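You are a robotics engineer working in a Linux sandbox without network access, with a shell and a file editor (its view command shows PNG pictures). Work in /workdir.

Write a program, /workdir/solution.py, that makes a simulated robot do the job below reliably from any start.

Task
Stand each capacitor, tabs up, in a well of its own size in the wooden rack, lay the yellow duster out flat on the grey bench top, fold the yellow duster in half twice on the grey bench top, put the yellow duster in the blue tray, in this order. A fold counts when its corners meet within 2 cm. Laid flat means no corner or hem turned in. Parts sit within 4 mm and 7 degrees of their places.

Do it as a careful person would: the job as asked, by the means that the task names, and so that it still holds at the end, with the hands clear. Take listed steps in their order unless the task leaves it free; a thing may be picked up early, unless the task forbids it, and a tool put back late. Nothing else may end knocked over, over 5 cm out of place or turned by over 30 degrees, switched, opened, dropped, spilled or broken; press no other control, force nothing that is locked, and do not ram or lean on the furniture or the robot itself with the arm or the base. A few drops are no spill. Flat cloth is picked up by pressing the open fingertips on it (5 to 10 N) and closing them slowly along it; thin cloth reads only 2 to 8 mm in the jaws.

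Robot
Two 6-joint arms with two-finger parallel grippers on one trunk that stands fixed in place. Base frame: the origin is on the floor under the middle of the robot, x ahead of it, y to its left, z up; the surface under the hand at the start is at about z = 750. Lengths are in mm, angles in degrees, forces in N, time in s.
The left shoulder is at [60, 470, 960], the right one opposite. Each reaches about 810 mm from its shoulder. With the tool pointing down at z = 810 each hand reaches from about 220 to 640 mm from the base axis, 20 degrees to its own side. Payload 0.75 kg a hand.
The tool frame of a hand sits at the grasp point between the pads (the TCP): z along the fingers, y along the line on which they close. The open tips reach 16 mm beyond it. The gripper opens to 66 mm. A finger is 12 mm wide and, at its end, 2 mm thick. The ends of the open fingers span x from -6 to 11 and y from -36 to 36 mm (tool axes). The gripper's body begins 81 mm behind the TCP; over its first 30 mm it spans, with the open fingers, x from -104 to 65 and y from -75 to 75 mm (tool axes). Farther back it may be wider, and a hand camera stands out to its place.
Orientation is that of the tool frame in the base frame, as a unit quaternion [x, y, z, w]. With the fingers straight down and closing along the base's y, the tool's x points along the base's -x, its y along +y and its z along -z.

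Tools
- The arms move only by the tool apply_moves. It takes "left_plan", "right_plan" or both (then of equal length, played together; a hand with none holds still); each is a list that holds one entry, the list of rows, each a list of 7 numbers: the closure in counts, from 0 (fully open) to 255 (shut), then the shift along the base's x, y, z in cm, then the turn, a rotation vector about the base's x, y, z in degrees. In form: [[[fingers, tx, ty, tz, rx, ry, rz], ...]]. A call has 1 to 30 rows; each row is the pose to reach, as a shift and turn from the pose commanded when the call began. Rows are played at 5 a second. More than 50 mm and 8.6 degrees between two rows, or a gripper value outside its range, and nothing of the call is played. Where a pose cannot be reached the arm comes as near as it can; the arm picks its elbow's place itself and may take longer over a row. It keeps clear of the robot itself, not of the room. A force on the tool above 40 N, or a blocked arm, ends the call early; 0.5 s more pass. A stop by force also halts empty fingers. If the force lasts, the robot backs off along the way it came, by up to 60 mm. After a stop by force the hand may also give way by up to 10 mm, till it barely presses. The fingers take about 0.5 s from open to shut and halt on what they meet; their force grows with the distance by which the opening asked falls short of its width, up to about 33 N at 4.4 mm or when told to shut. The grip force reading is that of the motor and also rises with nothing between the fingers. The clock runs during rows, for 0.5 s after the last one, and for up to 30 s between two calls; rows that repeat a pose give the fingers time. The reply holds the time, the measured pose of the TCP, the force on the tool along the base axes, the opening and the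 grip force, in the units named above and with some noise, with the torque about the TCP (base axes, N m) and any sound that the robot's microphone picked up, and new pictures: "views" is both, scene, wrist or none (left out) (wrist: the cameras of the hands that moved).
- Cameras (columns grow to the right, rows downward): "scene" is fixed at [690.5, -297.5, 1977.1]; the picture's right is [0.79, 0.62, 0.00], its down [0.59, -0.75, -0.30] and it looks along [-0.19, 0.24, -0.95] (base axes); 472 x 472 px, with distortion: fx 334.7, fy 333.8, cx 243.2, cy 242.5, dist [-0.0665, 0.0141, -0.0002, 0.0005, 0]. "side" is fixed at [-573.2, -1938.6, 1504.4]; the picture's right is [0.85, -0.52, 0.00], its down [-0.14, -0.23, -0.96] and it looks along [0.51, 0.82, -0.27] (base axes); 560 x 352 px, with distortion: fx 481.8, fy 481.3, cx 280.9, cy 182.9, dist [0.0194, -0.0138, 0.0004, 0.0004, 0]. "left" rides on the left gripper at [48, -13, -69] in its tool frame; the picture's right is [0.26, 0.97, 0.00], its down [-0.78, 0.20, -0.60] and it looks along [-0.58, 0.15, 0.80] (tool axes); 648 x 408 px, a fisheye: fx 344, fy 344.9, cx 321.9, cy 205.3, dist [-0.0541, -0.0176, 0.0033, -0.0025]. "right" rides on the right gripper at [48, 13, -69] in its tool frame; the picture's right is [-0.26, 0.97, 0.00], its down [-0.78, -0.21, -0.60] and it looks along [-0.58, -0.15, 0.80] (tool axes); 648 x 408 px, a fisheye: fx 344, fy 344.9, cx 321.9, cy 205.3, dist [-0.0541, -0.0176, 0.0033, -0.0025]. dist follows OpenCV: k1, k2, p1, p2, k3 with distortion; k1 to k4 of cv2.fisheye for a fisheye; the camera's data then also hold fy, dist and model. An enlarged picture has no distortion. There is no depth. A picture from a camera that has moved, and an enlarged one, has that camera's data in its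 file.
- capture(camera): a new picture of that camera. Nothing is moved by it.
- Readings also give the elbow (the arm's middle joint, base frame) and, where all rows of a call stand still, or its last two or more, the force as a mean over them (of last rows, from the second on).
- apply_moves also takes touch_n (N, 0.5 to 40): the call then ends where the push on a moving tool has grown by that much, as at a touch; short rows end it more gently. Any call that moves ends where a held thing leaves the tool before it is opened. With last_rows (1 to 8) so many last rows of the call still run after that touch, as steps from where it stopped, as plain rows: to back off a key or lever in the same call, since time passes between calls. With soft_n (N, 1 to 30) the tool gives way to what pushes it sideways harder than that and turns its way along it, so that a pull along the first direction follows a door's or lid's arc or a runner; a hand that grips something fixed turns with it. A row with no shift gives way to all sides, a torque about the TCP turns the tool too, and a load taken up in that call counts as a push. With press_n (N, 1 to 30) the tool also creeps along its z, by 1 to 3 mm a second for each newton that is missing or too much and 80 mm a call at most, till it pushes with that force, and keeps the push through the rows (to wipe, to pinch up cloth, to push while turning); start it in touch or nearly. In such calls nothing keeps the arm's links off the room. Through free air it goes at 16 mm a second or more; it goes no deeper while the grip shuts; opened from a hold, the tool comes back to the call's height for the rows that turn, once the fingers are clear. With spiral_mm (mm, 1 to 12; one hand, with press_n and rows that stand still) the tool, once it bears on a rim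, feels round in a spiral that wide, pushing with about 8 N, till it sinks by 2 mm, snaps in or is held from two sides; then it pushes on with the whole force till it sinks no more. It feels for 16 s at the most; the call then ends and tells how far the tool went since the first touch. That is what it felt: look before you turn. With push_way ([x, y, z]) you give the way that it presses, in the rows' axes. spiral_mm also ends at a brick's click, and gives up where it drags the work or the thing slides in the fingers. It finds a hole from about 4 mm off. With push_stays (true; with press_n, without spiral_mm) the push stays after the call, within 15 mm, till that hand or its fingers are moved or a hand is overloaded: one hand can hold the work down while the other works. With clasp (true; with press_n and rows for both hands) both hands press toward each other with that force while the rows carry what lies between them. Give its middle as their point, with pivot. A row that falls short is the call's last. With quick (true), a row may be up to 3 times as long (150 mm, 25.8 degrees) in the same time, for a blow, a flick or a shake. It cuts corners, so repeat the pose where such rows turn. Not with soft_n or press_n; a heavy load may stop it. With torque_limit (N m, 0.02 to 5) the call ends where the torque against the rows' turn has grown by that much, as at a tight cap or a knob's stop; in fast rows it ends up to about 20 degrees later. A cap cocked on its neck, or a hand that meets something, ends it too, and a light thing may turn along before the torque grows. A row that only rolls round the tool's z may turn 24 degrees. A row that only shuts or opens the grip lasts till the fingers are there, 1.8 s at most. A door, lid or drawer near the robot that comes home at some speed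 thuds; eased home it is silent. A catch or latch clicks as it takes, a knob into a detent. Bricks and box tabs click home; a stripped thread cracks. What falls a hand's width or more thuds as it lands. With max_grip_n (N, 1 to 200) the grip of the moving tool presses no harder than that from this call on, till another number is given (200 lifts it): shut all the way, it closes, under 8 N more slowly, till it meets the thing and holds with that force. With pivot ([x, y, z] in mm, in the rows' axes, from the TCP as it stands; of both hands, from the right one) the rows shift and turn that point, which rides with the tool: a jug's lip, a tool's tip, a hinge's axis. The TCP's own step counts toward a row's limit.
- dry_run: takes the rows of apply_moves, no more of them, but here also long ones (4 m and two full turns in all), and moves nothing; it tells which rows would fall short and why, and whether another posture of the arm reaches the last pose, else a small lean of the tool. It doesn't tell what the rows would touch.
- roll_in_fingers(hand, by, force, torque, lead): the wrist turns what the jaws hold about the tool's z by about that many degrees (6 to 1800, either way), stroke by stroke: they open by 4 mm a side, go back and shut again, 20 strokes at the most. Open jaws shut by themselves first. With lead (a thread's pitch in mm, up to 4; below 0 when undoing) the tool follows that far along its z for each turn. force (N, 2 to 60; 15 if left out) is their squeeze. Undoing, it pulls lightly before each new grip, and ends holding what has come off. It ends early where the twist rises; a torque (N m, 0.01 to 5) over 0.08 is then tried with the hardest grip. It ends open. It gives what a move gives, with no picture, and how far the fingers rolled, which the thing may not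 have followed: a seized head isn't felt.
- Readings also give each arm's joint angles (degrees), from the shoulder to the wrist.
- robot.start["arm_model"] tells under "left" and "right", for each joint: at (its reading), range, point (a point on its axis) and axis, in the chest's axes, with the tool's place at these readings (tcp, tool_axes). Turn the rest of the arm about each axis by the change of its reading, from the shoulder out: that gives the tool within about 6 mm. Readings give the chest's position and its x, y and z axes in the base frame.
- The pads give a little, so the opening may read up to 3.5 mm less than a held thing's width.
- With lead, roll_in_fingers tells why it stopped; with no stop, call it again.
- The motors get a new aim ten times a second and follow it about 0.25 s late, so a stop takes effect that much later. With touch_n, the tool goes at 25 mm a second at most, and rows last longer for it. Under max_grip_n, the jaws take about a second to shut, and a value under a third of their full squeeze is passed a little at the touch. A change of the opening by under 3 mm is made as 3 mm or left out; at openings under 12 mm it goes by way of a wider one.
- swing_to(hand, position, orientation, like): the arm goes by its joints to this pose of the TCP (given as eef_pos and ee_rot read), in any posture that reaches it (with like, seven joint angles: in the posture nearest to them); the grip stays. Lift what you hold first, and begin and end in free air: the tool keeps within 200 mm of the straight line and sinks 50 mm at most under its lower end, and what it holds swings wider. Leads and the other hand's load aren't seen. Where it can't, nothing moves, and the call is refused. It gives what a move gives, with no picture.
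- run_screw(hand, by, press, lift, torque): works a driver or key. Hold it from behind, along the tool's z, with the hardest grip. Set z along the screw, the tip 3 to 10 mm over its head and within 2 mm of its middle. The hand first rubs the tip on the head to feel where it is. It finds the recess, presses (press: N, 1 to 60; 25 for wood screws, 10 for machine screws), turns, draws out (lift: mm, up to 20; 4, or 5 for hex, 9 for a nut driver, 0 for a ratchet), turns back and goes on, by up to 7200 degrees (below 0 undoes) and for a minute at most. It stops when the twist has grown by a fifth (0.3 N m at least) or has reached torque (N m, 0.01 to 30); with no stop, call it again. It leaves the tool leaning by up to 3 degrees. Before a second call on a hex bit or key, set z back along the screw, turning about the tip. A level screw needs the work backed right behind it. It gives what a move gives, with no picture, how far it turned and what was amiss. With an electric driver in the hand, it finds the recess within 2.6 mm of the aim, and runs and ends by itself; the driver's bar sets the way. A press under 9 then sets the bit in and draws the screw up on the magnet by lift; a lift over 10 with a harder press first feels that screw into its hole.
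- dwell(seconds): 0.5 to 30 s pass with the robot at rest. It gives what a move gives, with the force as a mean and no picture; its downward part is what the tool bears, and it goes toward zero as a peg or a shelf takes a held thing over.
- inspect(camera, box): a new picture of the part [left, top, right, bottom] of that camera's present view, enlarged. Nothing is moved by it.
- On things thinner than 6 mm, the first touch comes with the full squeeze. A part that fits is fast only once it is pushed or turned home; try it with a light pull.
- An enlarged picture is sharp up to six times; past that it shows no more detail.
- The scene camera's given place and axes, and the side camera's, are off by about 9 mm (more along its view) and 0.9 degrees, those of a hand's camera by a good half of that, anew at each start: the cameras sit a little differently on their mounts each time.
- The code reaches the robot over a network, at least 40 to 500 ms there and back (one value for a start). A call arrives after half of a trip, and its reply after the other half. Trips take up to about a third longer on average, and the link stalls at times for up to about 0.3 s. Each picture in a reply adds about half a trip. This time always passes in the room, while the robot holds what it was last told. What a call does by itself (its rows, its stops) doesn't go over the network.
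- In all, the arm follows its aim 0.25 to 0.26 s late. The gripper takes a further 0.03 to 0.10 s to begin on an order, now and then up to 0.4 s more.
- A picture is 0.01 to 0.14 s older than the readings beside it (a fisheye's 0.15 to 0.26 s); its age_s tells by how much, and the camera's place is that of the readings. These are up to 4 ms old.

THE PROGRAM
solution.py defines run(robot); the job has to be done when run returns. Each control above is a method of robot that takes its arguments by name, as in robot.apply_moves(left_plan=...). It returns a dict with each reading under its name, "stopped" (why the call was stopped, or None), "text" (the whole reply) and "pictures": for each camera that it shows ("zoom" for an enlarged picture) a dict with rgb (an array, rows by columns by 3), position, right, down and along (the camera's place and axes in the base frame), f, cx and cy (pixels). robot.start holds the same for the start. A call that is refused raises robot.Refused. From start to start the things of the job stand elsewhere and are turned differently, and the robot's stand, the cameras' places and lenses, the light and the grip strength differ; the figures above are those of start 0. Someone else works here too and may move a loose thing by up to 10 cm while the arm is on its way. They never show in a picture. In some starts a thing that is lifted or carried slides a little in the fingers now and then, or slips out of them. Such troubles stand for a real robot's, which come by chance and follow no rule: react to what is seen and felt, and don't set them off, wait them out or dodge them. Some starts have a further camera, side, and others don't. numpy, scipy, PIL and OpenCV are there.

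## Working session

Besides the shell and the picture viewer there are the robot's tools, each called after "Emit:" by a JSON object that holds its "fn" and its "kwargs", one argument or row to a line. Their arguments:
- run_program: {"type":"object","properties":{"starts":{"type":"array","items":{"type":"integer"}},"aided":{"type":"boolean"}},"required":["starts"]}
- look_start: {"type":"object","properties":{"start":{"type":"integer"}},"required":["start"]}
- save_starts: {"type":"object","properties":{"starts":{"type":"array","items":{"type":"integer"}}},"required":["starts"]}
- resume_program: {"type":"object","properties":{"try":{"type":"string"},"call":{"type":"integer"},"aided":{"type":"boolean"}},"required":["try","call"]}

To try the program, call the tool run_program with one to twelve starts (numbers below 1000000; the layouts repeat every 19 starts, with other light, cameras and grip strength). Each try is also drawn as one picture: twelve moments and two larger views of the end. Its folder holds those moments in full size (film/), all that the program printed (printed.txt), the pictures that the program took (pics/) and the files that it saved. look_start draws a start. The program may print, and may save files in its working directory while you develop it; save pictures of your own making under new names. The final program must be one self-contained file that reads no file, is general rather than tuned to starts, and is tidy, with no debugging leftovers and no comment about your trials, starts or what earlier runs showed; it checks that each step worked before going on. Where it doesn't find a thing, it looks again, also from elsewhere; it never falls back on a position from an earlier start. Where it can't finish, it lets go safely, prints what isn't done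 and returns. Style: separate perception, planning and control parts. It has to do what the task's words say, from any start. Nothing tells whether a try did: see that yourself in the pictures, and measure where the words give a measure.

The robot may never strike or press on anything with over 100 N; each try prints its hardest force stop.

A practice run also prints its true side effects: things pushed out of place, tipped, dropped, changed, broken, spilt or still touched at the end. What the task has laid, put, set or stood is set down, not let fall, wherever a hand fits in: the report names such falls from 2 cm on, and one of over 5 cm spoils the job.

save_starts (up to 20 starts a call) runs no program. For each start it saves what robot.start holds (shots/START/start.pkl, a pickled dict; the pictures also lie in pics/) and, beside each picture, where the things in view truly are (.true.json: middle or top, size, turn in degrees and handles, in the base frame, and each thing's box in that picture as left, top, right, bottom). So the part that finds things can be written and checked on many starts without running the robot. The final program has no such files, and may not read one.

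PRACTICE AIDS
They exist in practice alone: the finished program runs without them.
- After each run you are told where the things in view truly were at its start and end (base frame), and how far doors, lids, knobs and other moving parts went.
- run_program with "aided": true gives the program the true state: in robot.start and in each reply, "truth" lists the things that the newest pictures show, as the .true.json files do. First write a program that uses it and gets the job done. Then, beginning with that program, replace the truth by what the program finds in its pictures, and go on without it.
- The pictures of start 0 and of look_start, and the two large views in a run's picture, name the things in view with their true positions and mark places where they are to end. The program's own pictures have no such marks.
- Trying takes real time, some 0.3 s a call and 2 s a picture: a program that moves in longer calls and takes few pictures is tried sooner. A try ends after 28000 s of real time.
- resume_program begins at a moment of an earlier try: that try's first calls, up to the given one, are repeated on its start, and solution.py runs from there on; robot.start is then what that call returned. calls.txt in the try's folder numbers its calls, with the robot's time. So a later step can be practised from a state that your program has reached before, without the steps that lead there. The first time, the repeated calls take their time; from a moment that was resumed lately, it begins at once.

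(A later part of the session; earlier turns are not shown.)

```bash
cd /workdir; cat src/l_spreading.py
```

```text
# ======================================================================================================
# The job: looking at the duster, and what the fingers do on it
# ======================================================================================================

def look_at_duster(rig, room, level=CLOTH_Z, view=None):
    """The duster's footprint from the scene camera; the hands' cameras fill in what their arms hide."""
    def masked(view, hidden):
        return view, hidden | view.covered_by(np.vstack([rack_points(room.rack, 2), at_height(rack_points(room.rack, 2), BENCH_Z)]))

    view = view or rig.overview()
    whole = Footprint([masked(view, hidden_by_arms(rig, view))], Grid(at_level(room.bench, level), BENCH_SIZE + (60, 0), 3.0))
    if not whole.cloth.any():
        raise Trouble('the duster is not in sight')
    low, high = whole.points.min(0) - 45, whole.points.max(0) + 45
    grid = Grid(make_pose((low + high) / 2), high - low, 1.0)
    view = rig.overview(np.vstack(whole.outlines)[:, None] + circle(25, 8)[0])
    pictures = [masked(view, hidden_by_arms(rig, view))]
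    footprint = Footprint(pictures, grid)
    if len(footprint.unseen_border()) > 20:
        footprint = Footprint(pictures + [masked(*hand_view(rig, arm)) for arm in rig.arms], grid)
    return footprint


def holds_cloth(arm):
    return arm.closure == closure_for(0) and arm.opening > 0.9


def check_holds(*arms):
    if not all(holds_cloth(arm) for arm in arms):
        raise Trouble('the duster is not in the fingers')


def carry_duster(rig, routes, speed=150.0):
    rig.move(routes, speed=speed, spin=40.0, free=False)
    check_holds(*routes)


def high_pose(arm, pose, height=TRAVEL_Z):
    """The pose above this one from which an empty hand passes over everything."""
    tip = carry(pose, TIP)
    high = within_reach(arm.model, at_height(tip, max(height, tip[2])), pose[:3, :3])
    return pose if high is None else high


def go_empty(rig, goals):
    """Takes empty hands to these poses, over the things on the bench."""
    rig.move({arm: [high_pose(arm, arm.pose), *joint_route(arm, high_pose(arm, arm.pose), high_pose(arm, pose)), pose]
              for arm, pose in goals.items()}, speed=220.0, spin=55.0)


def stand_back(rig, *arms):
    for arm in arms or rig.arms:
        arm.closure = min(arm.closure, closure_for(30))
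    go_empty(rig, {arm: resting_pose(arm.side) for arm in arms or rig.arms})


def look_afresh(rig, room, level=CLOTH_Z):
    """Takes the hands out of the way, follows the tray and the rack if these have been moved, and finds the duster."""
    stand_back(rig)
    view = rig.overview()
    follow_furniture(rig, room, view)
    return look_at_duster(rig, room, level, view)


def hover(rig, touches):
    for touch in touches:
        touch.arm.closure = closure_for(touch.opening)
    go_empty(rig, {touch.arm: touch.hover() for touch in touches})


def aim(rig, touches, footprint, window=80):
    """Takes the hands over their places, and corrects these by their own cameras; tells if the duster is still there."""
    hover(rig, touches)
    drifts = [footprint.drift(*hand_view(rig, touch.arm), touch.point, window) for touch in touches]
    seen = [drift for drift in drifts if drift is not None]
    for touch, drift in zip(touches, drifts if seen else ()):
        touch.point = touch.point + (seen[0] if drift is None else drift)
    return bool(seen)


def press_on(rig, touches, force):
    rig.move({touch.arm: [touch.pose(15), touch.pose(4)] for touch in touches}, speed=80, free=False)
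    rig.press({touch.arm: [touch.pose()] * 3 for touch in touches}, force)


def slide_along(rig, touches, shares, force, openings=None):
    return rig.press({touch.arm: [touch.pose(0, share) for share in shares] for touch in touches}, force, openings)


def gather(rig, touches, force):
    """Closes the pressed fingertips slowly along the duster, and eases the push so that they shut on the pleats."""
    rows = np.outer(np.linspace(1, 0, 9)[1:], [touch.opening for touch in touches])
    for _ in range(4):                       # a call ends early when the cloth gives way between the fingers
        rows = rows[min(len(rows) - 1, np.sum(rows.max(1) > max(touch.arm.opening for touch in touches) - 2)):]
        if not slide_along(rig, touches, ramp(-rows[:, 0], -touches[0].opening, -18), force, rows)['stopped']:
            break
    for lighter in (2, -1):
        slide_along(rig, touches, [1] * 3, lighter)


def pinch_up(rig, touches, force):
    """Gathers a pleat in each hand, and lifts the pleats a little."""
    press_on(rig, touches, force)
    gather(rig, touches, force)
    carry_duster(rig, {touch.arm: [touch.pose(12, 1)] for touch in touches}, speed=30)


def lift_off(rig, *arms):
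    routes = {arm: [high_pose(arm, shifted(arm.pose, 22 * (UP - arm.pose[:3, 2])), 0.0)] for arm in arms}
    for _ in range(3):
        with suppress(Slip):                 # the cloth is meant to stay behind
            return rig.move(routes, speed=100, free=False)


def open_pleats(rig, touches):
    """Sets the pleats down, and opens the pressed fingers to draw them flat."""
    press_on(rig, touches, 4)
    opening = touches[0].opening
    slide_along(rig, touches, np.r_[np.linspace(0, 1, 7)[1:], 1, 1], 4, np.r_[np.linspace(8, opening, 6)[1:], [opening] * 3])
    rig.press({touch.arm: [touch.arm.pose] * 2 for touch in touches}, 0)
    lift_off(rig, *(touch.arm for touch in touches))


def drag(rig, touches):
    """Slides the duster along under the pressed fingertips."""
    hover(rig, touches)
    press_on(rig, touches, 2)
    rows = int(max(np.linalg.norm(touch.slide) for touch in touches) / 9) + 2
    slide_along(rig, touches, np.r_[np.linspace(0, 1, rows)[1:], 1, 1], 2)
    lift_off(rig, *(touch.arm for touch in touches))


def release(rig, *arms):
    rig.grip({arm: 30.0 for arm in arms})
    lift_off(rig, *arms)


# ======================================================================================================
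# The job: laying the duster out flat
# ======================================================================================================

def hang_up(rig, room, arm, yaw):
    """Lifts the duster by one hand till it hangs free, while the other one makes ready below."""
    other, pose = rig.other(arm), hanging_pose(room, arm, yaw)
    other.closure = 0.0
    start = high_pose(arm, arm.pose, 900.0)
    carry_duster(rig, {arm: [start, *joint_route(arm, start, pose)]}, speed=180)
    go_empty(rig, {other: side_views(room, other, arm.tip - 430 * UP)[0]})


def look_at_hang(rig, room, holder):
    """The free hand looks at the hanging duster from several sides; gives its silhouettes and its lowest tip."""
    arm, tip = rig.other(holder), holder.tip - 430 * UP
    for _ in range(2):
        silhouettes, poses = [], side_views(room, arm, tip)
        for pose in min((poses, poses[::-1]), key=lambda order: separation(order[0], arm.pose)[1]):
            rig.go(arm, pose, speed=200, spin=45)
            silhouettes.append(Silhouette(*hand_view(rig, arm), holder.tip))
        tip, former = lowest_tip(silhouettes, holder.tip), tip
        if tip[2] < former[2] + 60:
            break
    return silhouettes, tip


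def take_lowest_corner(rig, room, holder, hanging_yaws):
    """The free hand grips the corner that hangs lowest; if that hangs broadside on, or is missed, the duster is turned."""
    arm = rig.other(holder)
    for turns, hanging_yaw in enumerate(hanging_yaws):
        if turns:
            carry_duster(rig, {holder: joint_route(holder, holder.pose, hanging_pose(room, holder, hanging_yaw))})
        grip = lowest_grip(room, arm, *look_at_hang(rig, room, holder))
        if grip is None:
            continue
        width, point, yaw = grip
        if turns == 0 and width > 28 and yaw < 75:
            continue
        rig.go(arm, level_hand(arm, point, 100, yaw), speed=200, spin=45)
        rig.go(arm, level_hand(arm, point, -5, yaw), speed=90)
        rig.grip({arm: 0.0})
        if holds_cloth(arm):
            return
        arm.closure = 0.0
        rig.go(arm, level_hand(arm, point, 130, yaw))
    raise Trouble('the fingers miss the lowest corner')


def hold_level(rig, room, holder, x, z, yaws):
    """Brings the two hands, one above the other, to the same height, with the duster just slack between them."""
    arms, middle = rig.arms, lane(room)[1] + 20
    span = 0.93 * np.linalg.norm(holder.tip - rig.other(holder).tip)
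    half_way = {arm: np.r_[x - 40, middle + arm.sign * 0.35 * span, z + 70 + (0.33 if arm is holder else -0.33) * span,
                           -75 * arm.sign, 65] for arm in arms}
    stops = [[np.r_[arm.tip, degrees_of(arm.pose[:3, 2]), 85] for arm in arms], [half_way[arm] for arm in arms],
             [np.r_[x, middle + arm.sign * span / 2, z, yaw, 35] for arm, yaw in zip(arms, yaws)]]
    carry_duster(rig, pair_routes(room, arms, stops))
    return span


def hold_by_diagonal(rig, room, holder, hanging_yaws):
    """Passes the duster from hand to hand till they hold opposite corners; gives the upper hand, and how often it was passed."""
    for passes in range(5):
        hang_up(rig, room, holder, hanging_yaws[0])
        take_lowest_corner(rig, room, holder, hanging_yaws)
        if np.linalg.norm(rig.left.tip - rig.right.tip) > 0.78 * np.hypot(*DUSTER_SIZE):
            return holder, passes
        hold_level(rig, room, holder, lane(room)[0] + 140, 1100.0, (-55, 55))
        rig.grip({holder: FULL_OPENING})
        rig.go(holder, shifted(holder.pose, (0, 120 * holder.sign, 30)))
        holder = rig.other(holder)
    raise Trouble('the duster does not hang out')


def lay_from_diagonal(rig, room, holder, keeper):
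    """Lays the duster down as two triangles whose tips trail."""
    near, middle = lane(room)
    yaws = [(ANCHOR_YAW if arm is keeper else -55) * arm.sign for arm in rig.arms]
    span = hold_level(rig, room, holder, near + 220, 1060.0, yaws)
    right = middle - (235 if keeper is rig.left else 205)
    path = ((220, 1060, 35), (345, 1015, 40), (320, 955, 32), (200, 880, 20), (100, 815, 10), (30, 775, 5))
    carry_duster(rig, pair_routes(room, rig.arms, [
        [(near + x, right + span, z, yaws[0], lean), (near + x, right, max(z, OVER_TRAY_Z), yaws[1], lean)] for x, z, lean in path]))


def pinch_apex(rig, room, keeper):
    """One hand goes over to a triangle's tip while the other one keeps the duster from sliding off the bench; gives the first, or None."""
    for _ in range(2):
        footprint = look_at_duster(rig, room)
        touch = apex_touch(room, rig.arms, footprint, filter(holds_cloth, rig.arms), keeper)
        if touch is None:
            break
        anchor = rig.other(touch.arm)
        if holds_cloth(touch.arm):
            release(rig, touch.arm)
            if anchor is not keeper:
                carry_duster(rig, {anchor: single_route(room, anchor, [np.r_[anchor.tip, ANCHOR_YAW * anchor.sign, 5]])})
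        if aim(rig, [touch], footprint):
            with suppress(Trouble):
                pinch_up(rig, [touch], 7)
                return touch.arm
            release(rig, touch.arm)
        stand_back(rig, touch.arm)
    return None


def raise_edge(rig, room):
    """Lifts the duster by the short edge between the hands till it hangs free."""
    (near, middle), (left, right) = lane(room), rig.arms
    centre, yaw = (left.tip + right.tip) / 2, degrees_of(left.tip - right.tip) - 90
    start = [np.r_[arm.tip + 30 * UP, degrees_of(arm.pose[:3, 1]) - 90, 25] for arm in rig.arms]
    stops = [start, abreast(*centre[:2], 880, 35, 0.7 * yaw), abreast(near + 140, middle, 1060, 55, 0.1 * yaw),
             abreast(near + 12, middle, 1150, 70)]
    carry_duster(rig, pair_routes(room, rig.arms, stops))


def lay_away(rig, room):
    """Lays the hanging duster out away from the robot, after a stroke over the bench that unrolls its free corners.

    The hem comes down as near to the robot as can be, if possible before the bench, so that it is dragged to its place.
    """
    near, middle = lane(room)

    def along(*path):
        return pair_routes(room, rig.arms, [abreast(x, middle, z, lean) for x, z, lean in path])

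    start = STAND_FRONT + 26
    hang, dip = (start, 1150, 68), np.clip(room.front - start, 0, 35)
    carry_duster(rig, along((near + 12, 1150, 70), (near + 30, 1110, 70), (near + 110, 1050, 70), (near + 330, 1030, 70),
                            (near + 300, 1100, 72), (near + 240, 1150, 72), hang), 200)
    touches = far_edge_touches(room, rig.arms)
    end = touches[0].point[0]
    carry_duster(rig, along(hang, (start, 1149 - dip, 68), (start + 10, 1118 - dip, 68), (start + 40, 1080 - dip, 68),
                            (end - 170, 945, 60), (end - 45, 810, 42), (end - 10, 775, 38)), 130)
    open_pleats(rig, touches)
    footprint = look_afresh(rig, room)
    for _ in range(3):
        drag(rig, smoothing_touches(room, rig.arms, footprint))
        footprint = look_afresh(rig, room)
        if overhang(room, footprint) < 2:
            break
    return footprint


def take_by_short_edge(rig, room, footprint):
    """Gets from any heap to a pleat in each hand, at the two ends of a short edge.

    Only a pleat that was pinched on a flat corner lets that corner lie flat again, so it takes two such;
    the hand that has the first one is the keeper.
    """
    touch = first_touch(room, rig.arms, footprint)
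    hover(rig, [touch])
    pinch_up(rig, [touch], 10)
    holder, neat = touch.arm, False
    for lays in range(5):
        holder, passes = hold_by_diagonal(rig, room, holder, np.roll(HANGING_YAWS, min(0, 1 - lays)))
        keeper = holder if neat and passes == 0 else None
        lay_from_diagonal(rig, room, holder, keeper)
        pincher = pinch_apex(rig, room, keeper)
        if pincher is not None and rig.other(pincher) is keeper:
            return
        holder = pincher or max(rig.arms, key=lambda arm: (holds_cloth(arm), arm is keeper))
        neat = holder in (pincher, keeper)
        release(rig, rig.other(holder))
        stand_back(rig, rig.other(holder))
    raise Trouble('the duster does not open out')


def put_down(rig, room):
    """Lets the duster down on the bench anyhow, if a hand holds it."""
    holder = max(filter(holds_cloth, rig.arms), key=lambda arm: arm.tip[2], default=None)
    if holder is not None:
        other, (near, middle), sign = rig.other(holder), lane(room), holder.sign
        rig.grip({other: FULL_OPENING})
        stand_back(rig, other)
        route = single_route(room, holder, [(near + 240, middle - 70 * sign, 1220, -50 * sign, 60),
                                            (near + 45, middle + 100 * sign, 775, -50 * sign, 10)])
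        start = high_pose(holder, holder.pose, 900.0)
        rig.move({holder: [start, *joint_route(holder, start, route[0]), *route]}, free=False)
        release(rig, holder)


def lay_out_flat(rig, room):
    """Lays the duster out till it lies flat; if only its near end is amiss, it is taken up again by its far corners."""
    footprint, relays = None, 0
    for _ in range(14):
        try:
            if footprint is None:
                put_down(rig, room)
                footprint = look_afresh(rig, room)
            if lies_flat(footprint):
                return
            touches = far_corner_touches(room, rig.arms, footprint) if relays < 2 else None
            relays = 0 if touches is None else relays + 1
            if touches is None:
                take_by_short_edge(rig, room, footprint)
            elif aim(rig, touches, footprint):
                pinch_up(rig, touches, 7)
            else:
                raise Trouble('it is not where it was')
            raise_edge(rig, room)
            footprint = lay_away(rig, room)
        except Trouble as trouble:
            print(f'Taking the duster up anew: {trouble}.')
            footprint = None
    raise Trouble('the duster does not lie flat')
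```

```bash
cd /workdir; cat src/m_folding.py src/z_run.py
```

```text
# ======================================================================================================
# The job: folding the duster, and putting it away
# ======================================================================================================

FOLDED_Z = CLOTH_Z + 7.0
TWO_LAYERS = 2.85                            # the fingers stay at least this far apart on a ridge that holds both layers
RIDGE_SLACK = 25.0                           # the width that a ridge takes up: enough for steep flanks, too little to topple


def aim_as_planned(rig, room, plan, lies_right):
    """Sees that the duster lies right and takes the hands over their places, anew if it is moved meanwhile."""
    for _ in range(4):
        footprint = look_afresh(rig, room)
        if not lies_right(footprint):
            raise Trouble('its outline is not as it should be')
        touches = plan(room, rig.arms, footprint)
        if aim(rig, touches, footprint):
            return touches, footprint
    raise Trouble('the hands do not see the duster where it should be')


def aim_inside_edge(rig, room, touch, inward, depth):
    """The touch, moved to this depth inside the edge that the hand's camera sees below it."""
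    return moved_to(room, touch, edge_near(rig.look(touch.arm), touch.point, inward) + depth * inward)


def fold_away(rig, room):
    """Lifts the duster by the middles of its long edges, and lays the halves down together, away from the robot."""
    touches, _ = aim_as_planned(rig, room, first_fold_touches, lies_flat)
    rise, lay = first_fold_routes(room, touches)
    pinch_up(rig, touches, 9)
    carry_duster(rig, rise, 110)
    carry_duster(rig, lay, 110)
    release(rig, *rig.arms)


def raise_ridge(rig, room):
    """Pushes a ridge up along the second fold's line, in short strokes so that the lower layer follows; gives the footprint."""
    touches, footprint = aim_as_planned(rig, room, second_fold_touches, lies_halved)
    width, wanted = footprint.near_width(), RIDGE_SLACK
    for _ in range(4):
        press_on(rig, touches, (8, 6))
        closing = min(wanted + 1, 23) * np.array([0.2, 0.4, 0.6, 0.8, 1, 1, 1])
        slide_along(rig, touches, [1] * len(closing), (8, 6), [touch.opening for touch in touches] - closing[:, None])
        lift_off(rig, *rig.arms)
        footprint = look_afresh(rig, room)
        wanted = RIDGE_SLACK - width + footprint.near_width()
        if wanted < 5:
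            return footprint
        touches = second_fold_touches(room, rig.arms, footprint)
        aim(rig, touches, footprint)
    raise Trouble('its lower layer does not rise')


def grip_ridge(rig, room, footprint):
    """Shuts the fingers on both ends of the ridge, where its flanks are steepest; gives the grips, or None if they miss a layer."""
    crease, edge = ridge_touches(room, rig.arms, footprint)
    hover(rig, [crease, edge])
    touches = crease, aim_inside_edge(rig, room, edge, edge.way, 10.0)
    rig.move({touch.arm: [touch.pose(30), touch.pose(11.5)] for touch in touches}, speed=60)
    rig.grip({edge.arm: 0.0}, 8)             # this end comes first, as a grip at the crease may draw it away
    if edge.arm.opening < TWO_LAYERS:
        return release(rig, *rig.arms)
    rig.grip({crease.arm: 0.0}, 8)
    return touches


def flatten_ridge(rig, room):
    for _ in range(3):
        footprint = look_afresh(rig, room)
        if footprint.near_width() > DUSTER_SIZE[1] - 3:
            return
        drag(rig, stretching_touches(room, rig.arms, footprint))


def fold_rightward(rig, room):
    """Lifts the halved duster by the line that halves it again, lays it down toward the tray, and draws its layers straight.

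    Fingers that shut on two flat layers may take up only the upper one, so they shut on a ridge that runs through both.
    """
    for _ in range(4):
        touches = grip_ridge(rig, room, raise_ridge(rig, room))
        if touches is not None:
            rise, lay = second_fold_routes(room, touches)
            carry_duster(rig, {touch.arm: [touch.pose(25)] for touch in touches}, 30)
            carry_duster(rig, rise, 110)
            carry_duster(rig, lay, 100)
            return release(rig, *rig.arms)
        flatten_ridge(rig, room)
    raise Trouble('the fingers miss its lower layer')


def draw_into_tray(rig, room):
    """Draws the folded duster into the tray; if it slips from the fingers on the way, it is gripped again."""
    arm, footprint = rig.right, look_afresh(rig, room, FOLDED_Z)
    if not lies_quartered(footprint):
        raise Trouble('its outline is not as it should be')
    for _ in range(4):
        try:
            touch = crease_touch(room, arm, footprint)
            hover(rig, [touch])
            touch = aim_inside_edge(rig, room, touch, touch.left, touch.opening / 2 - 4)
            route = tray_route(room, touch)
            pinch_up(rig, [touch], 4)
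            carry_duster(rig, {arm: route}, 110)
            release(rig, arm)
        except Trouble as trouble:
            if holds_cloth(arm):
                raise
            print(f'Gripping the folded duster again: {trouble}.')
            release(rig, arm)
        footprint = look_afresh(rig, room, FOLDED_Z + TRAY_FLOOR_Z - BENCH_Z)
        if not lies_quartered(footprint, 10):
            raise Trouble('it has come unfolded')
        if room.in_tray(footprint.points, margin=4).all():
            return
    raise Trouble('it does not come to lie in the tray')


def fold_and_stow(rig, room):
    """Lays the duster out, folds it twice and puts it in the tray; if it comes out wrong, all that is done anew."""
    for _ in range(6):
        lay_out_flat(rig, room)
        try:
            fold_away(rig, room)
            fold_rightward(rig, room)
            return draw_into_tray(rig, room)
        except Trouble as trouble:
            print(f'Laying the duster out anew: {trouble}.')
    raise Trouble('the duster does not fold neatly')


# ======================================================================================================
# The whole job
# ======================================================================================================

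def let_go_safely(rig, room):
    """Sets down what the hands hold, and takes them clear."""
    try:
        put_down(rig, room)
        stand_back(rig)
    except Trouble as trouble:
        print(f'The hands stay where they are: {trouble}.')


def run(robot):
    rig, room = Rig(robot), None
    undone = ['standing the capacitors in their wells', 'laying out, folding and stowing the duster']
    try:
        room, views = survey(rig)
        rack_capacitors(rig, room, views)
        del undone[0]
        fold_and_stow(rig, room)
        print('The job is done.')
    except Trouble as trouble:
        print(f'Stopping: {trouble}. Not done: {"; ".join(undone)}.')
        if room is not None:
            let_go_safely(rig, room)
```

```bash
cd /workdir; cat src/gb_duster_plans.py
```

```text
# ======================================================================================================
# Planning: handling the duster
# ======================================================================================================

PLEAT_OPENING, PLEAT_TAIL, PLEAT_DEPTH = 44.0, 10.0, 13.0   # of a pinch at a corner: its width, and its distance from the edges
EDGE_SPAN = DUSTER_SIZE[1] - 2 * (PLEAT_TAIL + PLEAT_OPENING) + 6   # between two such pinches on a short edge
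OVER_TRAY_Z = BENCH_Z + TRAY_SIZE[2] + 45    # a corner that is held this high does not catch on the tray


def tip_pose(point, axes):
    return make_pose(np.asarray(point, float) - axes @ TIP, axes)


def tilted_axes(yaw, lean, tilt):
    """Axes of a hand whose fingers are swung to its left by `tilt` degrees."""
    return turn(np.radians(tilt) * heading(np.radians(yaw))) @ tool_axes(yaw, lean)


def degrees_of(vector):
    return float(np.degrees(bearing(vector)))


def hands_gap(first, second, opening=20.0):
    """How near two hands come to each other."""
    points = hand_points(opening)
    return cKDTree(carry(first, points)).query(carry(second, points))[0].min()


def within_reach(model, point, axes):
    """The pose with the fingertips at `point` that is tilted outward from these axes as little as the arm needs, or None."""
    outward = unit(at_height(point - model.chain.shoulder, 0.0))
    for tilt in np.radians(np.arange(0, 76, 3)):
        pose = tip_pose(point, turn(tilt * np.cross(outward, UP)) @ axes)
        if ease_of(model, pose) > 8:
            return pose
    return None


def carrying_pose(room, arm, point, yaw, lean, tilt=0.0):
    """A pose with the fingertips at `point` or, if something is in the way there, above it."""
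    axes = tilted_axes(yaw, lean, tilt)
    for rise in np.arange(0.0, 160.0, 4.0):
        pose = within_reach(arm.model, point + rise * UP, axes)
        if pose is not None and room.clearance(pose, 10.0) > 5:
            return pose
    raise Trouble(f'the {arm.side} hand does not get to {np.round(point)}')


def finely(stops, spacing=45.0):
    """Rows of numbers that begin with a point, with more put in so that the points are `spacing` apart at most."""
    stops = np.array(stops, float)
    rows = [stops[:1]]
    for first, second in zip(stops, stops[1:]):
        rows.append(np.linspace(first, second, int(np.linalg.norm((second - first)[..., :3], axis=-1).max() / spacing) + 2)[1:])
    return np.concatenate(rows)


def single_route(room, arm, stops):
    """Poses through stops of x, y, z of the fingertips, yaw, lean and perhaps tilt."""
    return [carrying_pose(room, arm, stop[:3], *stop[3:]) for stop in finely(stops)]


def pair_routes(room, arms, stops):
    """Routes for two hands through stops that each hold x, y, z, yaw, lean and perhaps tilt for both; the hands lean apart as needed."""
    routes = {arm: [] for arm in arms}
    for stop in finely(stops):
        across = np.cross(UP, unit(at_height(stop[1, :3] - stop[0, :3], 0.0)))
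        for spread in np.radians(np.arange(0, 41, 4)):
            poses = [carrying_pose(room, arm, each[:3], *each[3:]) for arm, each in zip(arms, stop)]
            poses = [within_reach(arm.model, carry(pose, TIP), turn(way * spread * across) @ pose[:3, :3])
                     for arm, pose, way in zip(arms, poses, (-1, 1))]
            if all(pose is not None for pose in poses) and hands_gap(*poses) > 16:
                break
        else:
            raise Trouble('the hands would meet')
        for arm, pose in zip(arms, poses):
            routes[arm].append(pose)
    return routes


def abreast(x, y, z, lean, yaw=0.0):
    """A stop for the left and the right hand that hold a short edge across `yaw`."""
    left = EDGE_SPAN / 2 * heading(np.radians(yaw + 90))
    return [np.r_[(x, y, z) + way * left, yaw - 12 * way, lean] for way in (1, -1)]


def joint_route(arm, start, end, count=10):
    """Poses from one near the present pose to another, along which the joints turn evenly."""
    joints = [arm.model.joints_for(start, arm.joints), arm.model.joints_for(end)]
    if joints[0] is None or joints[1] is None:
        raise Trouble(f'the {arm.side} arm does not reach {np.round(end[:3, 3])}')
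    return [arm.model.tool(each) for each in np.linspace(*joints, count + 1)[1:]]


@dataclass(eq=False)
class Touch:
    """How a hand comes down on the duster; its fingers close across `yaw`, and it slides by `slide` while it presses."""
    arm: object
    point: np.ndarray
    yaw: float
    lean: float = 0.0
    opening: float = PLEAT_OPENING
    slide: np.ndarray = field(default_factory=lambda: np.zeros(3))
    level: float = CLOTH_Z
    tilt: float = 0.0

    @property
    def way(self):
        return heading(np.radians(self.yaw))

    @property
    def left(self):
        return np.cross(UP, self.way)

    def pose(self, height=0.0, share=0.0):
        axes = tilted_axes(self.yaw, self.lean, self.tilt)
        lower_edge = TIP + (5 * np.clip(self.lean / 10, -1, 1), 0, 0)
        return make_pose(at_height(self.point + share * self.slide, self.level + height) - axes @ lower_edge, axes)

    def hover(self):
        pose = self.pose(20) @ make_pose((0, 0, -40))
        return within_reach(self.arm.model, carry(pose, TIP), pose[:3, :3])

    def possible(self, room, ease):
        return (all(ease_of(self.arm.model, self.pose(15, share)) > ease for share in (0, 1))
                and all(room.clearance(self.pose(0, share), self.opening) > 3 for share in (0, 0.7))
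                and self.hover() is not None and room.clearance(self.hover(), self.opening) > 3)


def fitted(room, touch, play=0.0, least=-40.0):
    """The possible touch that is most like this one in its lean and, within `play` degrees, in its yaw; or None."""
    if room.in_tray(touch.point):
        room, touch = room.with_open_tray(), replace(touch, level=CLOTH_Z + TRAY_FLOOR_Z - BENCH_Z)
    ways = itertools.product(np.arange(-play, play + 1, 8.0), np.arange(-84.0, 85.0, 3.0), (9.0, 3.0))
    for yaw, lean, ease in sorted(ways, key=lambda way: abs(way[0]) + abs(way[1]) - 2 * way[2]):
        changed = replace(touch, yaw=touch.yaw + yaw, lean=touch.lean + lean)
        if least <= changed.lean < 45 and changed.possible(room, ease):
            return changed
    return None


def corner_touch(arm, point, along, inward):
    """A pinch at the corner `point` that closes `along` one edge, with the hand facing out over that edge."""
    middle = point + along * (PLEAT_TAIL + PLEAT_OPENING / 2) + inward * PLEAT_DEPTH
    return Touch(arm, middle, degrees_of(-inward), 20.0)


def square_to(along, toward):
    """The level direction at right angles to `along` that points to the side of `toward`."""
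    across = np.cross(UP, along)
    return across * np.sign(across @ toward)


def outward_touch(room, arms, corner, side):
    """A pinch at a corner that closes along one of its sides and faces out over it, by the hand of that end; or None."""
    along = corner.sides[side]
    inward = square_to(along, corner.inward)
    arm = arms[0] if np.cross(along, inward)[2] < 0 else arms[1]
    return fitted(room, corner_touch(arm, corner.point, along, inward), 24, least=-10.0)


def any_touch(room, arms, point, opening, yaws=()):
    """A pinch at a point by whichever hand gets there best, with one of these yaws if any are given; or None."""
    touches = []
    for arm in arms:
        natural = degrees_of(point - arm.model.chain.shoulder)
        for yaw in yaws or natural + np.array([0, 40, -40, 90, -90]):
            touch = fitted(room, Touch(arm, point, yaw, 5.0, opening))
            if touch is not None:
                touches.append((abs(touch.lean) + 0.15 * abs(np.degrees(wrapped(np.radians(yaw - natural)))), touch))
    return min(touches, key=lambda each: each[0], default=(0, None))[1]


def lane(room):
    """The near end and the middle line of the strip between the tray and the rack on which the duster is handled."""
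    right = carry(room.tray, box_corners(TRAY_SIZE))[:, 1].max()
    left = carry(room.rack, box_corners(RACK_SIZE))[:, 1].min()
    near = max(room.front + 4, STAND_FRONT + 76)
    return near, min(right + DUSTER_SIZE[1] / 2 + 18, (right + left) / 2)


LOWEST_LEVEL_Z = 925.0                       # a level hand at this height has its camera above the capacitors
HANGING_YAWS = (70.0, 32.0, 78.0, 45.0)      # of the hand that holds the duster up, in degrees inward
ANCHOR_YAW = 10.0                            # in degrees outward: a hand that holds on like this leaves room for the other one
LEVEL_YAWS = (95.0, 122.0, 66.0)             # of the hand that takes its lowest corner


def hanging_pose(room, arm, yaw):
    """Where a hand holds the duster high enough for the other one to take its lowest corner."""
    return tip_pose((395.0, lane(room)[1] + 25 * (arm.sign - 0.6), 1380.0), tool_axes(-yaw * arm.sign, 85))


def level_hand(arm, point, distance=0.0, yaw=LEVEL_YAWS[0]):
    """A hand that points across the bench from its own side, at a point so far ahead of its TCP."""
    return make_pose(at_height(point, max(point[2], LOWEST_LEVEL_Z)), tool_axes(-yaw * arm.sign, 88)) @ make_pose((0, 0, -distance))


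def workable(room, arm, *poses):
    return all(ease_of(arm.model, pose) > 4 and room.clearance(pose) > 4 for pose in poses)


def side_views(room, arm, point):
    """Poses from which a level hand sees `point` from different sides."""
    poses = []
    for yaw in sorted(LEVEL_YAWS):
        ways = itertools.product(np.linspace(yaw, LEVEL_YAWS[0], 6), (175, 150))
        poses += [next((pose for pose in (level_hand(arm, point, far, way) for way, far in ways) if workable(room, arm, pose)), None)]
    poses = [pose for pose in poses if pose is not None]
    if len(poses) < 2:
        raise Trouble(f'the {arm.side} hand cannot look round the hanging duster')
    return poses


def lowest_grip(room, arm, silhouettes, tip):
    """The width, the place and the yaw of the narrowest way in which a level hand can grip the duster's lowest tip; or None."""
    middle, grips = place_above_tip(silhouettes, tip, max(tip[2] + 19, LOWEST_LEVEL_Z)), []
    for silhouette in silhouettes:
        ends = silhouette.section(middle)
        point = middle + (np.ptp(ends) < 58) * ends.mean() * silhouette.left
        for yaw in np.linspace(abs(degrees_of(middle - silhouette.origin)), LEVEL_YAWS[0], 5):
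            if workable(room, arm, level_hand(arm, point, 100, yaw), level_hand(arm, point, -5, yaw)):
                grips.append((np.ptp(ends), point, yaw))
                break
    return min(grips, key=lambda grip: max(grip[0], 28.0) + 0.1 * abs(grip[2] - LEVEL_YAWS[0]), default=None)


def first_touch(room, arms, footprint):
    """How to take up a duster that lies anyhow: at a corner if one shows, else at an outlying part."""
    for corner in footprint.corners():
        along = corner.sides[np.argmax(np.abs(corner.sides[:, 1]))]
        wish = corner_touch(None, corner.point, along, square_to(along, corner.inward))
        touch = any_touch(room, arms, wish.point + 4 * corner.inward, 40.0, (wish.yaw, wish.yaw - 180))
        if corner.likeness > 0.25 and touch is not None:
            return touch
    points = footprint.points[::97]
    inner = points[footprint.value(footprint.depth(), points) > 14]
    reach = flat_distance(inner, footprint.points.mean(0)) - np.maximum(0.0, inner[:, 0] - 480)
    for point in inner[np.argsort(-reach)][::4]:
        touch = any_touch(room, arms, point, 54.0)
        if touch is not None:
            return touch
    raise Trouble('the duster is out of reach')


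def apex_touch(room, arms, footprint, holders, keeper):
    """With the duster laid out from its diagonal: a pinch at a tip that a short edge joins to a holder's corner; or None.

    The keeper's tip comes first, and then the one that lies on top.
    """
    tips = []
    for arm, corner, side in itertools.product(holders, footprint.corners(), (0, 1)):
        way, short, long = at_height(arm.tip - corner.point, 0.0), corner.sides[side], corner.sides[1 - side]
        if corner.likeness > 0.4 and 170 < np.linalg.norm(way) < 305 and unit(way) @ short > 0.93:
            touch = outward_touch(room, arms, corner, side)
            if touch is not None and touch.arm is not arm:
                tips.append((3 * (arm is keeper) + footprint.follows(corner.point + 55 * short + 150 * long, long), touch))
    return max(tips, key=lambda tip: tip[0], default=(0, None))[1]


def far_corner_touches(room, arms, footprint):
    """Pinches at the two corners of a short edge that lies across, on the far side of the duster; or None."""
    corners = [corner for corner in footprint.corners() if corner.true and footprint.frame()[1][0] > 0.8 * DUSTER_SIZE[0]]
    for left, right in itertools.permutations(corners, 2):
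        along = unit(right.point - left.point)
        inward = np.cross(along, UP)
        if (-45 < flat_distance(left.point, right.point) - DUSTER_SIZE[1] < 12 and inward[0] < -0.6
                and min(left.inward @ unit(inward + along), right.inward @ unit(inward - along)) > 0.9):
            touches = [fitted(room, replace(corner_touch(arm, corner.point, way, inward), yaw=degrees_of(-inward) - 12 * arm.sign,
                                            lean=32.0, slide=way * PLEAT_OPENING / 2), 24)
                       for arm, corner, way in zip(arms, (left, right), (along, -along))]
            if all(touches) and hands_gap(*(touch.pose(0, 1) for touch in touches)) > 12:
                return touches
    return None


def pair_fitted(room, choices, play):
    """The first of several choices of two touches that both hands can make at once."""
    for choice in choices:
        touches = [fitted(room, touch, play) for touch in choice]
        if all(touches) and min(hands_gap(*(touch.pose(0, share) for touch in touches)) for share in (0, 1)) > 12:
            return touches
    raise Trouble('the hands do not get to their places on the duster')


def far_edge_touches(room, arms):
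    """Where the pleats on a short edge are set down and opened, as far out as the duster's length needs."""
    near, middle = lane(room)
    return pair_fitted(room, ([Touch(arm, np.array([near + x, middle + arm.sign * (EDGE_SPAN / 2 - 3), CLOTH_Z]), -12.0 * arm.sign, 36.0,
                                     slide=np.array([4, arm.sign * 0.75 * PLEAT_OPENING, 0])) for arm in arms]
                              for x in range(384, 280, -6)), 24)


def overhang(room, footprint):
    """How far the duster reaches out over the bench's near edge."""
    return room.front - np.percentile(footprint.points[:, 0], 0.3)


def smoothing_touches(room, arms, footprint):
    """Strokes near the far corners of the open duster that draw it smooth, and wholly onto the bench."""
    far, aside = np.percentile(footprint.points[:, 0], 99), np.median(footprint.points[:, 1])
    shift = np.array([np.clip(overhang(room, footprint) + 16, 16, 70), np.clip(lane(room)[1] - aside, -30, 30), 0])
    return pair_fitted(room, ([Touch(arm, np.array([far - back, aside + arm.sign * (DUSTER_SIZE[1] / 2 - inset), CLOTH_Z]),
                                     -24.0 * arm.sign, 28.0, 40.0, shift + (0, 12 * arm.sign, 0)) for arm in arms]
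                              for back in (30, 50, 75, 100) for inset in (32, 52)), 24)


def first_fold_touches(room, arms, footprint):
    """Pinches at the middles of the long edges."""
    right, left = footprint.halving_points(footprint.frame()[0][:3, 0], (13, 13))
    yaw = degrees_of(left - right)
    return pair_fitted(room, ([Touch(arms[0], left, yaw - 180, 12.0, 47.0), Touch(arms[1], right, yaw, lean, 47.0)]
                              for lean in (12.0, 24.0)), 0)


def second_fold_touches(room, arms, footprint, openings=(64.0, 64.0), tilts=(0.0, 0.0)):
    """Touches at the ends of the line that halves the folded duster: at its crease, and at its open edge."""
    far, near = footprint.halving_points(footprint.frame()[0][:3, 1], (17, 12))
    far = far - 4 * RIGHTWARD                # the left hand can't tilt at this end, so its lower half lands short
    yaw = degrees_of(far - near)
    return pair_fitted(room, ([Touch(arm, point, yaw, lean, opening, tilt=tilt)
                               for arm, point, lean, opening, tilt in zip(arms, (far, near), (3.0, near_lean), openings, tilts)]
                              for near_lean in (22.0, 26.0, 30.0, 34.0)), 0)


def ridge_touches(room, arms, footprint):
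    """Grips on the ends of the ridge, tilted to leave more to the right half, which goes round the outside of a bend as it is laid."""
    return second_fold_touches(room, arms, footprint, (44.0, 54.0), (-22.0, -10.0))


def stretching_touches(room, arms, footprint):
    """Strokes that draw the halved duster's sides apart, so that a ridge between them sinks."""
    pose, size = footprint.frame()
    aside = (DUSTER_SIZE[1] - footprint.near_width()) / 2 + 10
    return pair_fitted(room, ([Touch(arm, carry(pose, (ahead, arm.sign * (size[1] / 2 - 30), 0)), degrees_of(-arm.sign * pose[:3, 1]), 24.0,
                                     64.0, arm.sign * aside * pose[:3, 1]) for arm in arms] for ahead in (-25, -45)), 24)


def moved_to(room, touch, point):
    moved = fitted(room, replace(touch, point=point))
    if moved is None:
        raise Trouble('the duster lies out of reach')
    return moved


def crease_routes(room, touches, travel, path, slack=0.0):
    """Routes for the hands that hold a crease which is to be laid down in the direction `travel`.

    A stop of the path has x, y and z of the crease's middle, how far each hand's fingers are tilted back, and the share
    of their lean that the hands keep.
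    """
    between = carry(touches[0].pose(), TIP) - carry(touches[1].pose(), TIP)
    along = square_to(travel, between)
    half, swing = (np.linalg.norm(between) - slack) / 2 * along, np.degrees(wrapped(bearing(along) - bearing(between)))
    backs = [-np.sign(heading(np.radians(touch.yaw + 90)) @ travel) for touch in touches]
    stops = [[np.r_[stop[:3] + way * half, touch.yaw + swing, touch.lean * stop[5], back * tilt]
              for touch, way, back, tilt in zip(touches, (1, -1), backs, stop[3:5])] for stop in np.array(path, float)]
    return pair_routes(room, [touch.arm for touch in touches], stops)


FIRST_HANG_X = 258.0
# Ahead of the place where the halves hang: x, z, and the tilt of the fingers. The hems touch down at a low angle.
FIRST_LAY = ((0, 951, 35), (22, 940, 58), (50, 921, 58), (80, 894, 58), (175, 800, 35), (207, 770, 22), (215, 765, 20))
# To the left of the lane's middle: y, z, the tilts of both hands, and the share of their lean.
SECOND_LAY = ((120, 910, 0, 30, 1), (120, 907, 5, 42, 0.45), (120, 905, 10, 55, 0), (105, 875, 10, 58, 0), (65, 840, 5, 58, 0),
              (12, 800, 0, 55, 0), (-22, 774, 0, 50, 0), (-30, 768, 0, 48, 0), (-41, 767, 0, 34, 0), (-61, 766, 0, 24, 0))


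def first_fold_routes(room, touches):
    """The routes that lift the duster till its halves hang together, and those that lay them down away from the robot."""
    x, y = (touches[0].point[0] + touches[1].point[0]) / 2, lane(room)[1]
    rise = ((x, 790, 0), (x - 10, 860, 0), (x - 60, 950, 0), (FIRST_HANG_X, FIRST_LAY[0][1], 0))
    lay = np.array(FIRST_LAY) + (FIRST_HANG_X, 0, 0)
    return [crease_routes(room, touches, AHEAD, [(x, y, z, tilt, tilt, 1) for x, z, tilt in path]) for path in (rise, lay)]


def second_fold_routes(room, touches):
    """The same for the halved duster, which is laid down toward the tray."""
    x, y, _ = (touches[0].point + touches[1].point) / 2
    lay = [(x, lane(room)[1] + aside, *rest) for aside, *rest in SECOND_LAY]
    rise = [(x, y, 790, 0, 0, 1), (x, y + 5, 830, 0, 5, 1), (x, y + 30, 915, 0, 15, 1), *lay[:3]]
    return [crease_routes(room, touches, RIGHTWARD, path, slack=3.0) for path in (rise, lay[2:])]


def crease_touch(room, arm, footprint):
    """A grip astride the middle of the folded duster's right edge, tilted so that the outer finger slides on the bench."""
    pose, _ = footprint.frame()
    point = footprint.chord(pose[:3, 3], pose[:3, 1])[0]
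    return moved_to(room, Touch(arm, point, degrees_of(pose[:3, 0]), 5.0, 28.0, tilt=12.0), point)


def tray_route(room, touch):
    """The way on which the folded duster is drawn by its right edge over the tray's rim."""
    turned = wrapped(yaw_of(room.tray), np.pi / 2)
    half = np.abs(carry(level_pose(0, 0, 0, yaw_of(room.tray) - turned), TRAY_SIZE / 2))[1]
    tray = level_pose(*room.tray[:2, 3], 0.0, turned)
    way = np.array([(-10, half + 25, 815), (0, half - 25, 815), (0, 30, 790), (0, -60, 766)])
    way = way[min(3, np.sum(way[:, 1] > carry(inverse(tray), touch.point)[1] - 20)):]
    stops = [np.r_[at_height(touch.point, touch.level + 37) + (10, -20, 0), touch.yaw, touch.lean, 20]]
    return single_route(room.with_open_tray(), touch.arm, stops + [np.r_[carry(tray, stop), np.degrees(turned), 5, 25] for stop in way])
```

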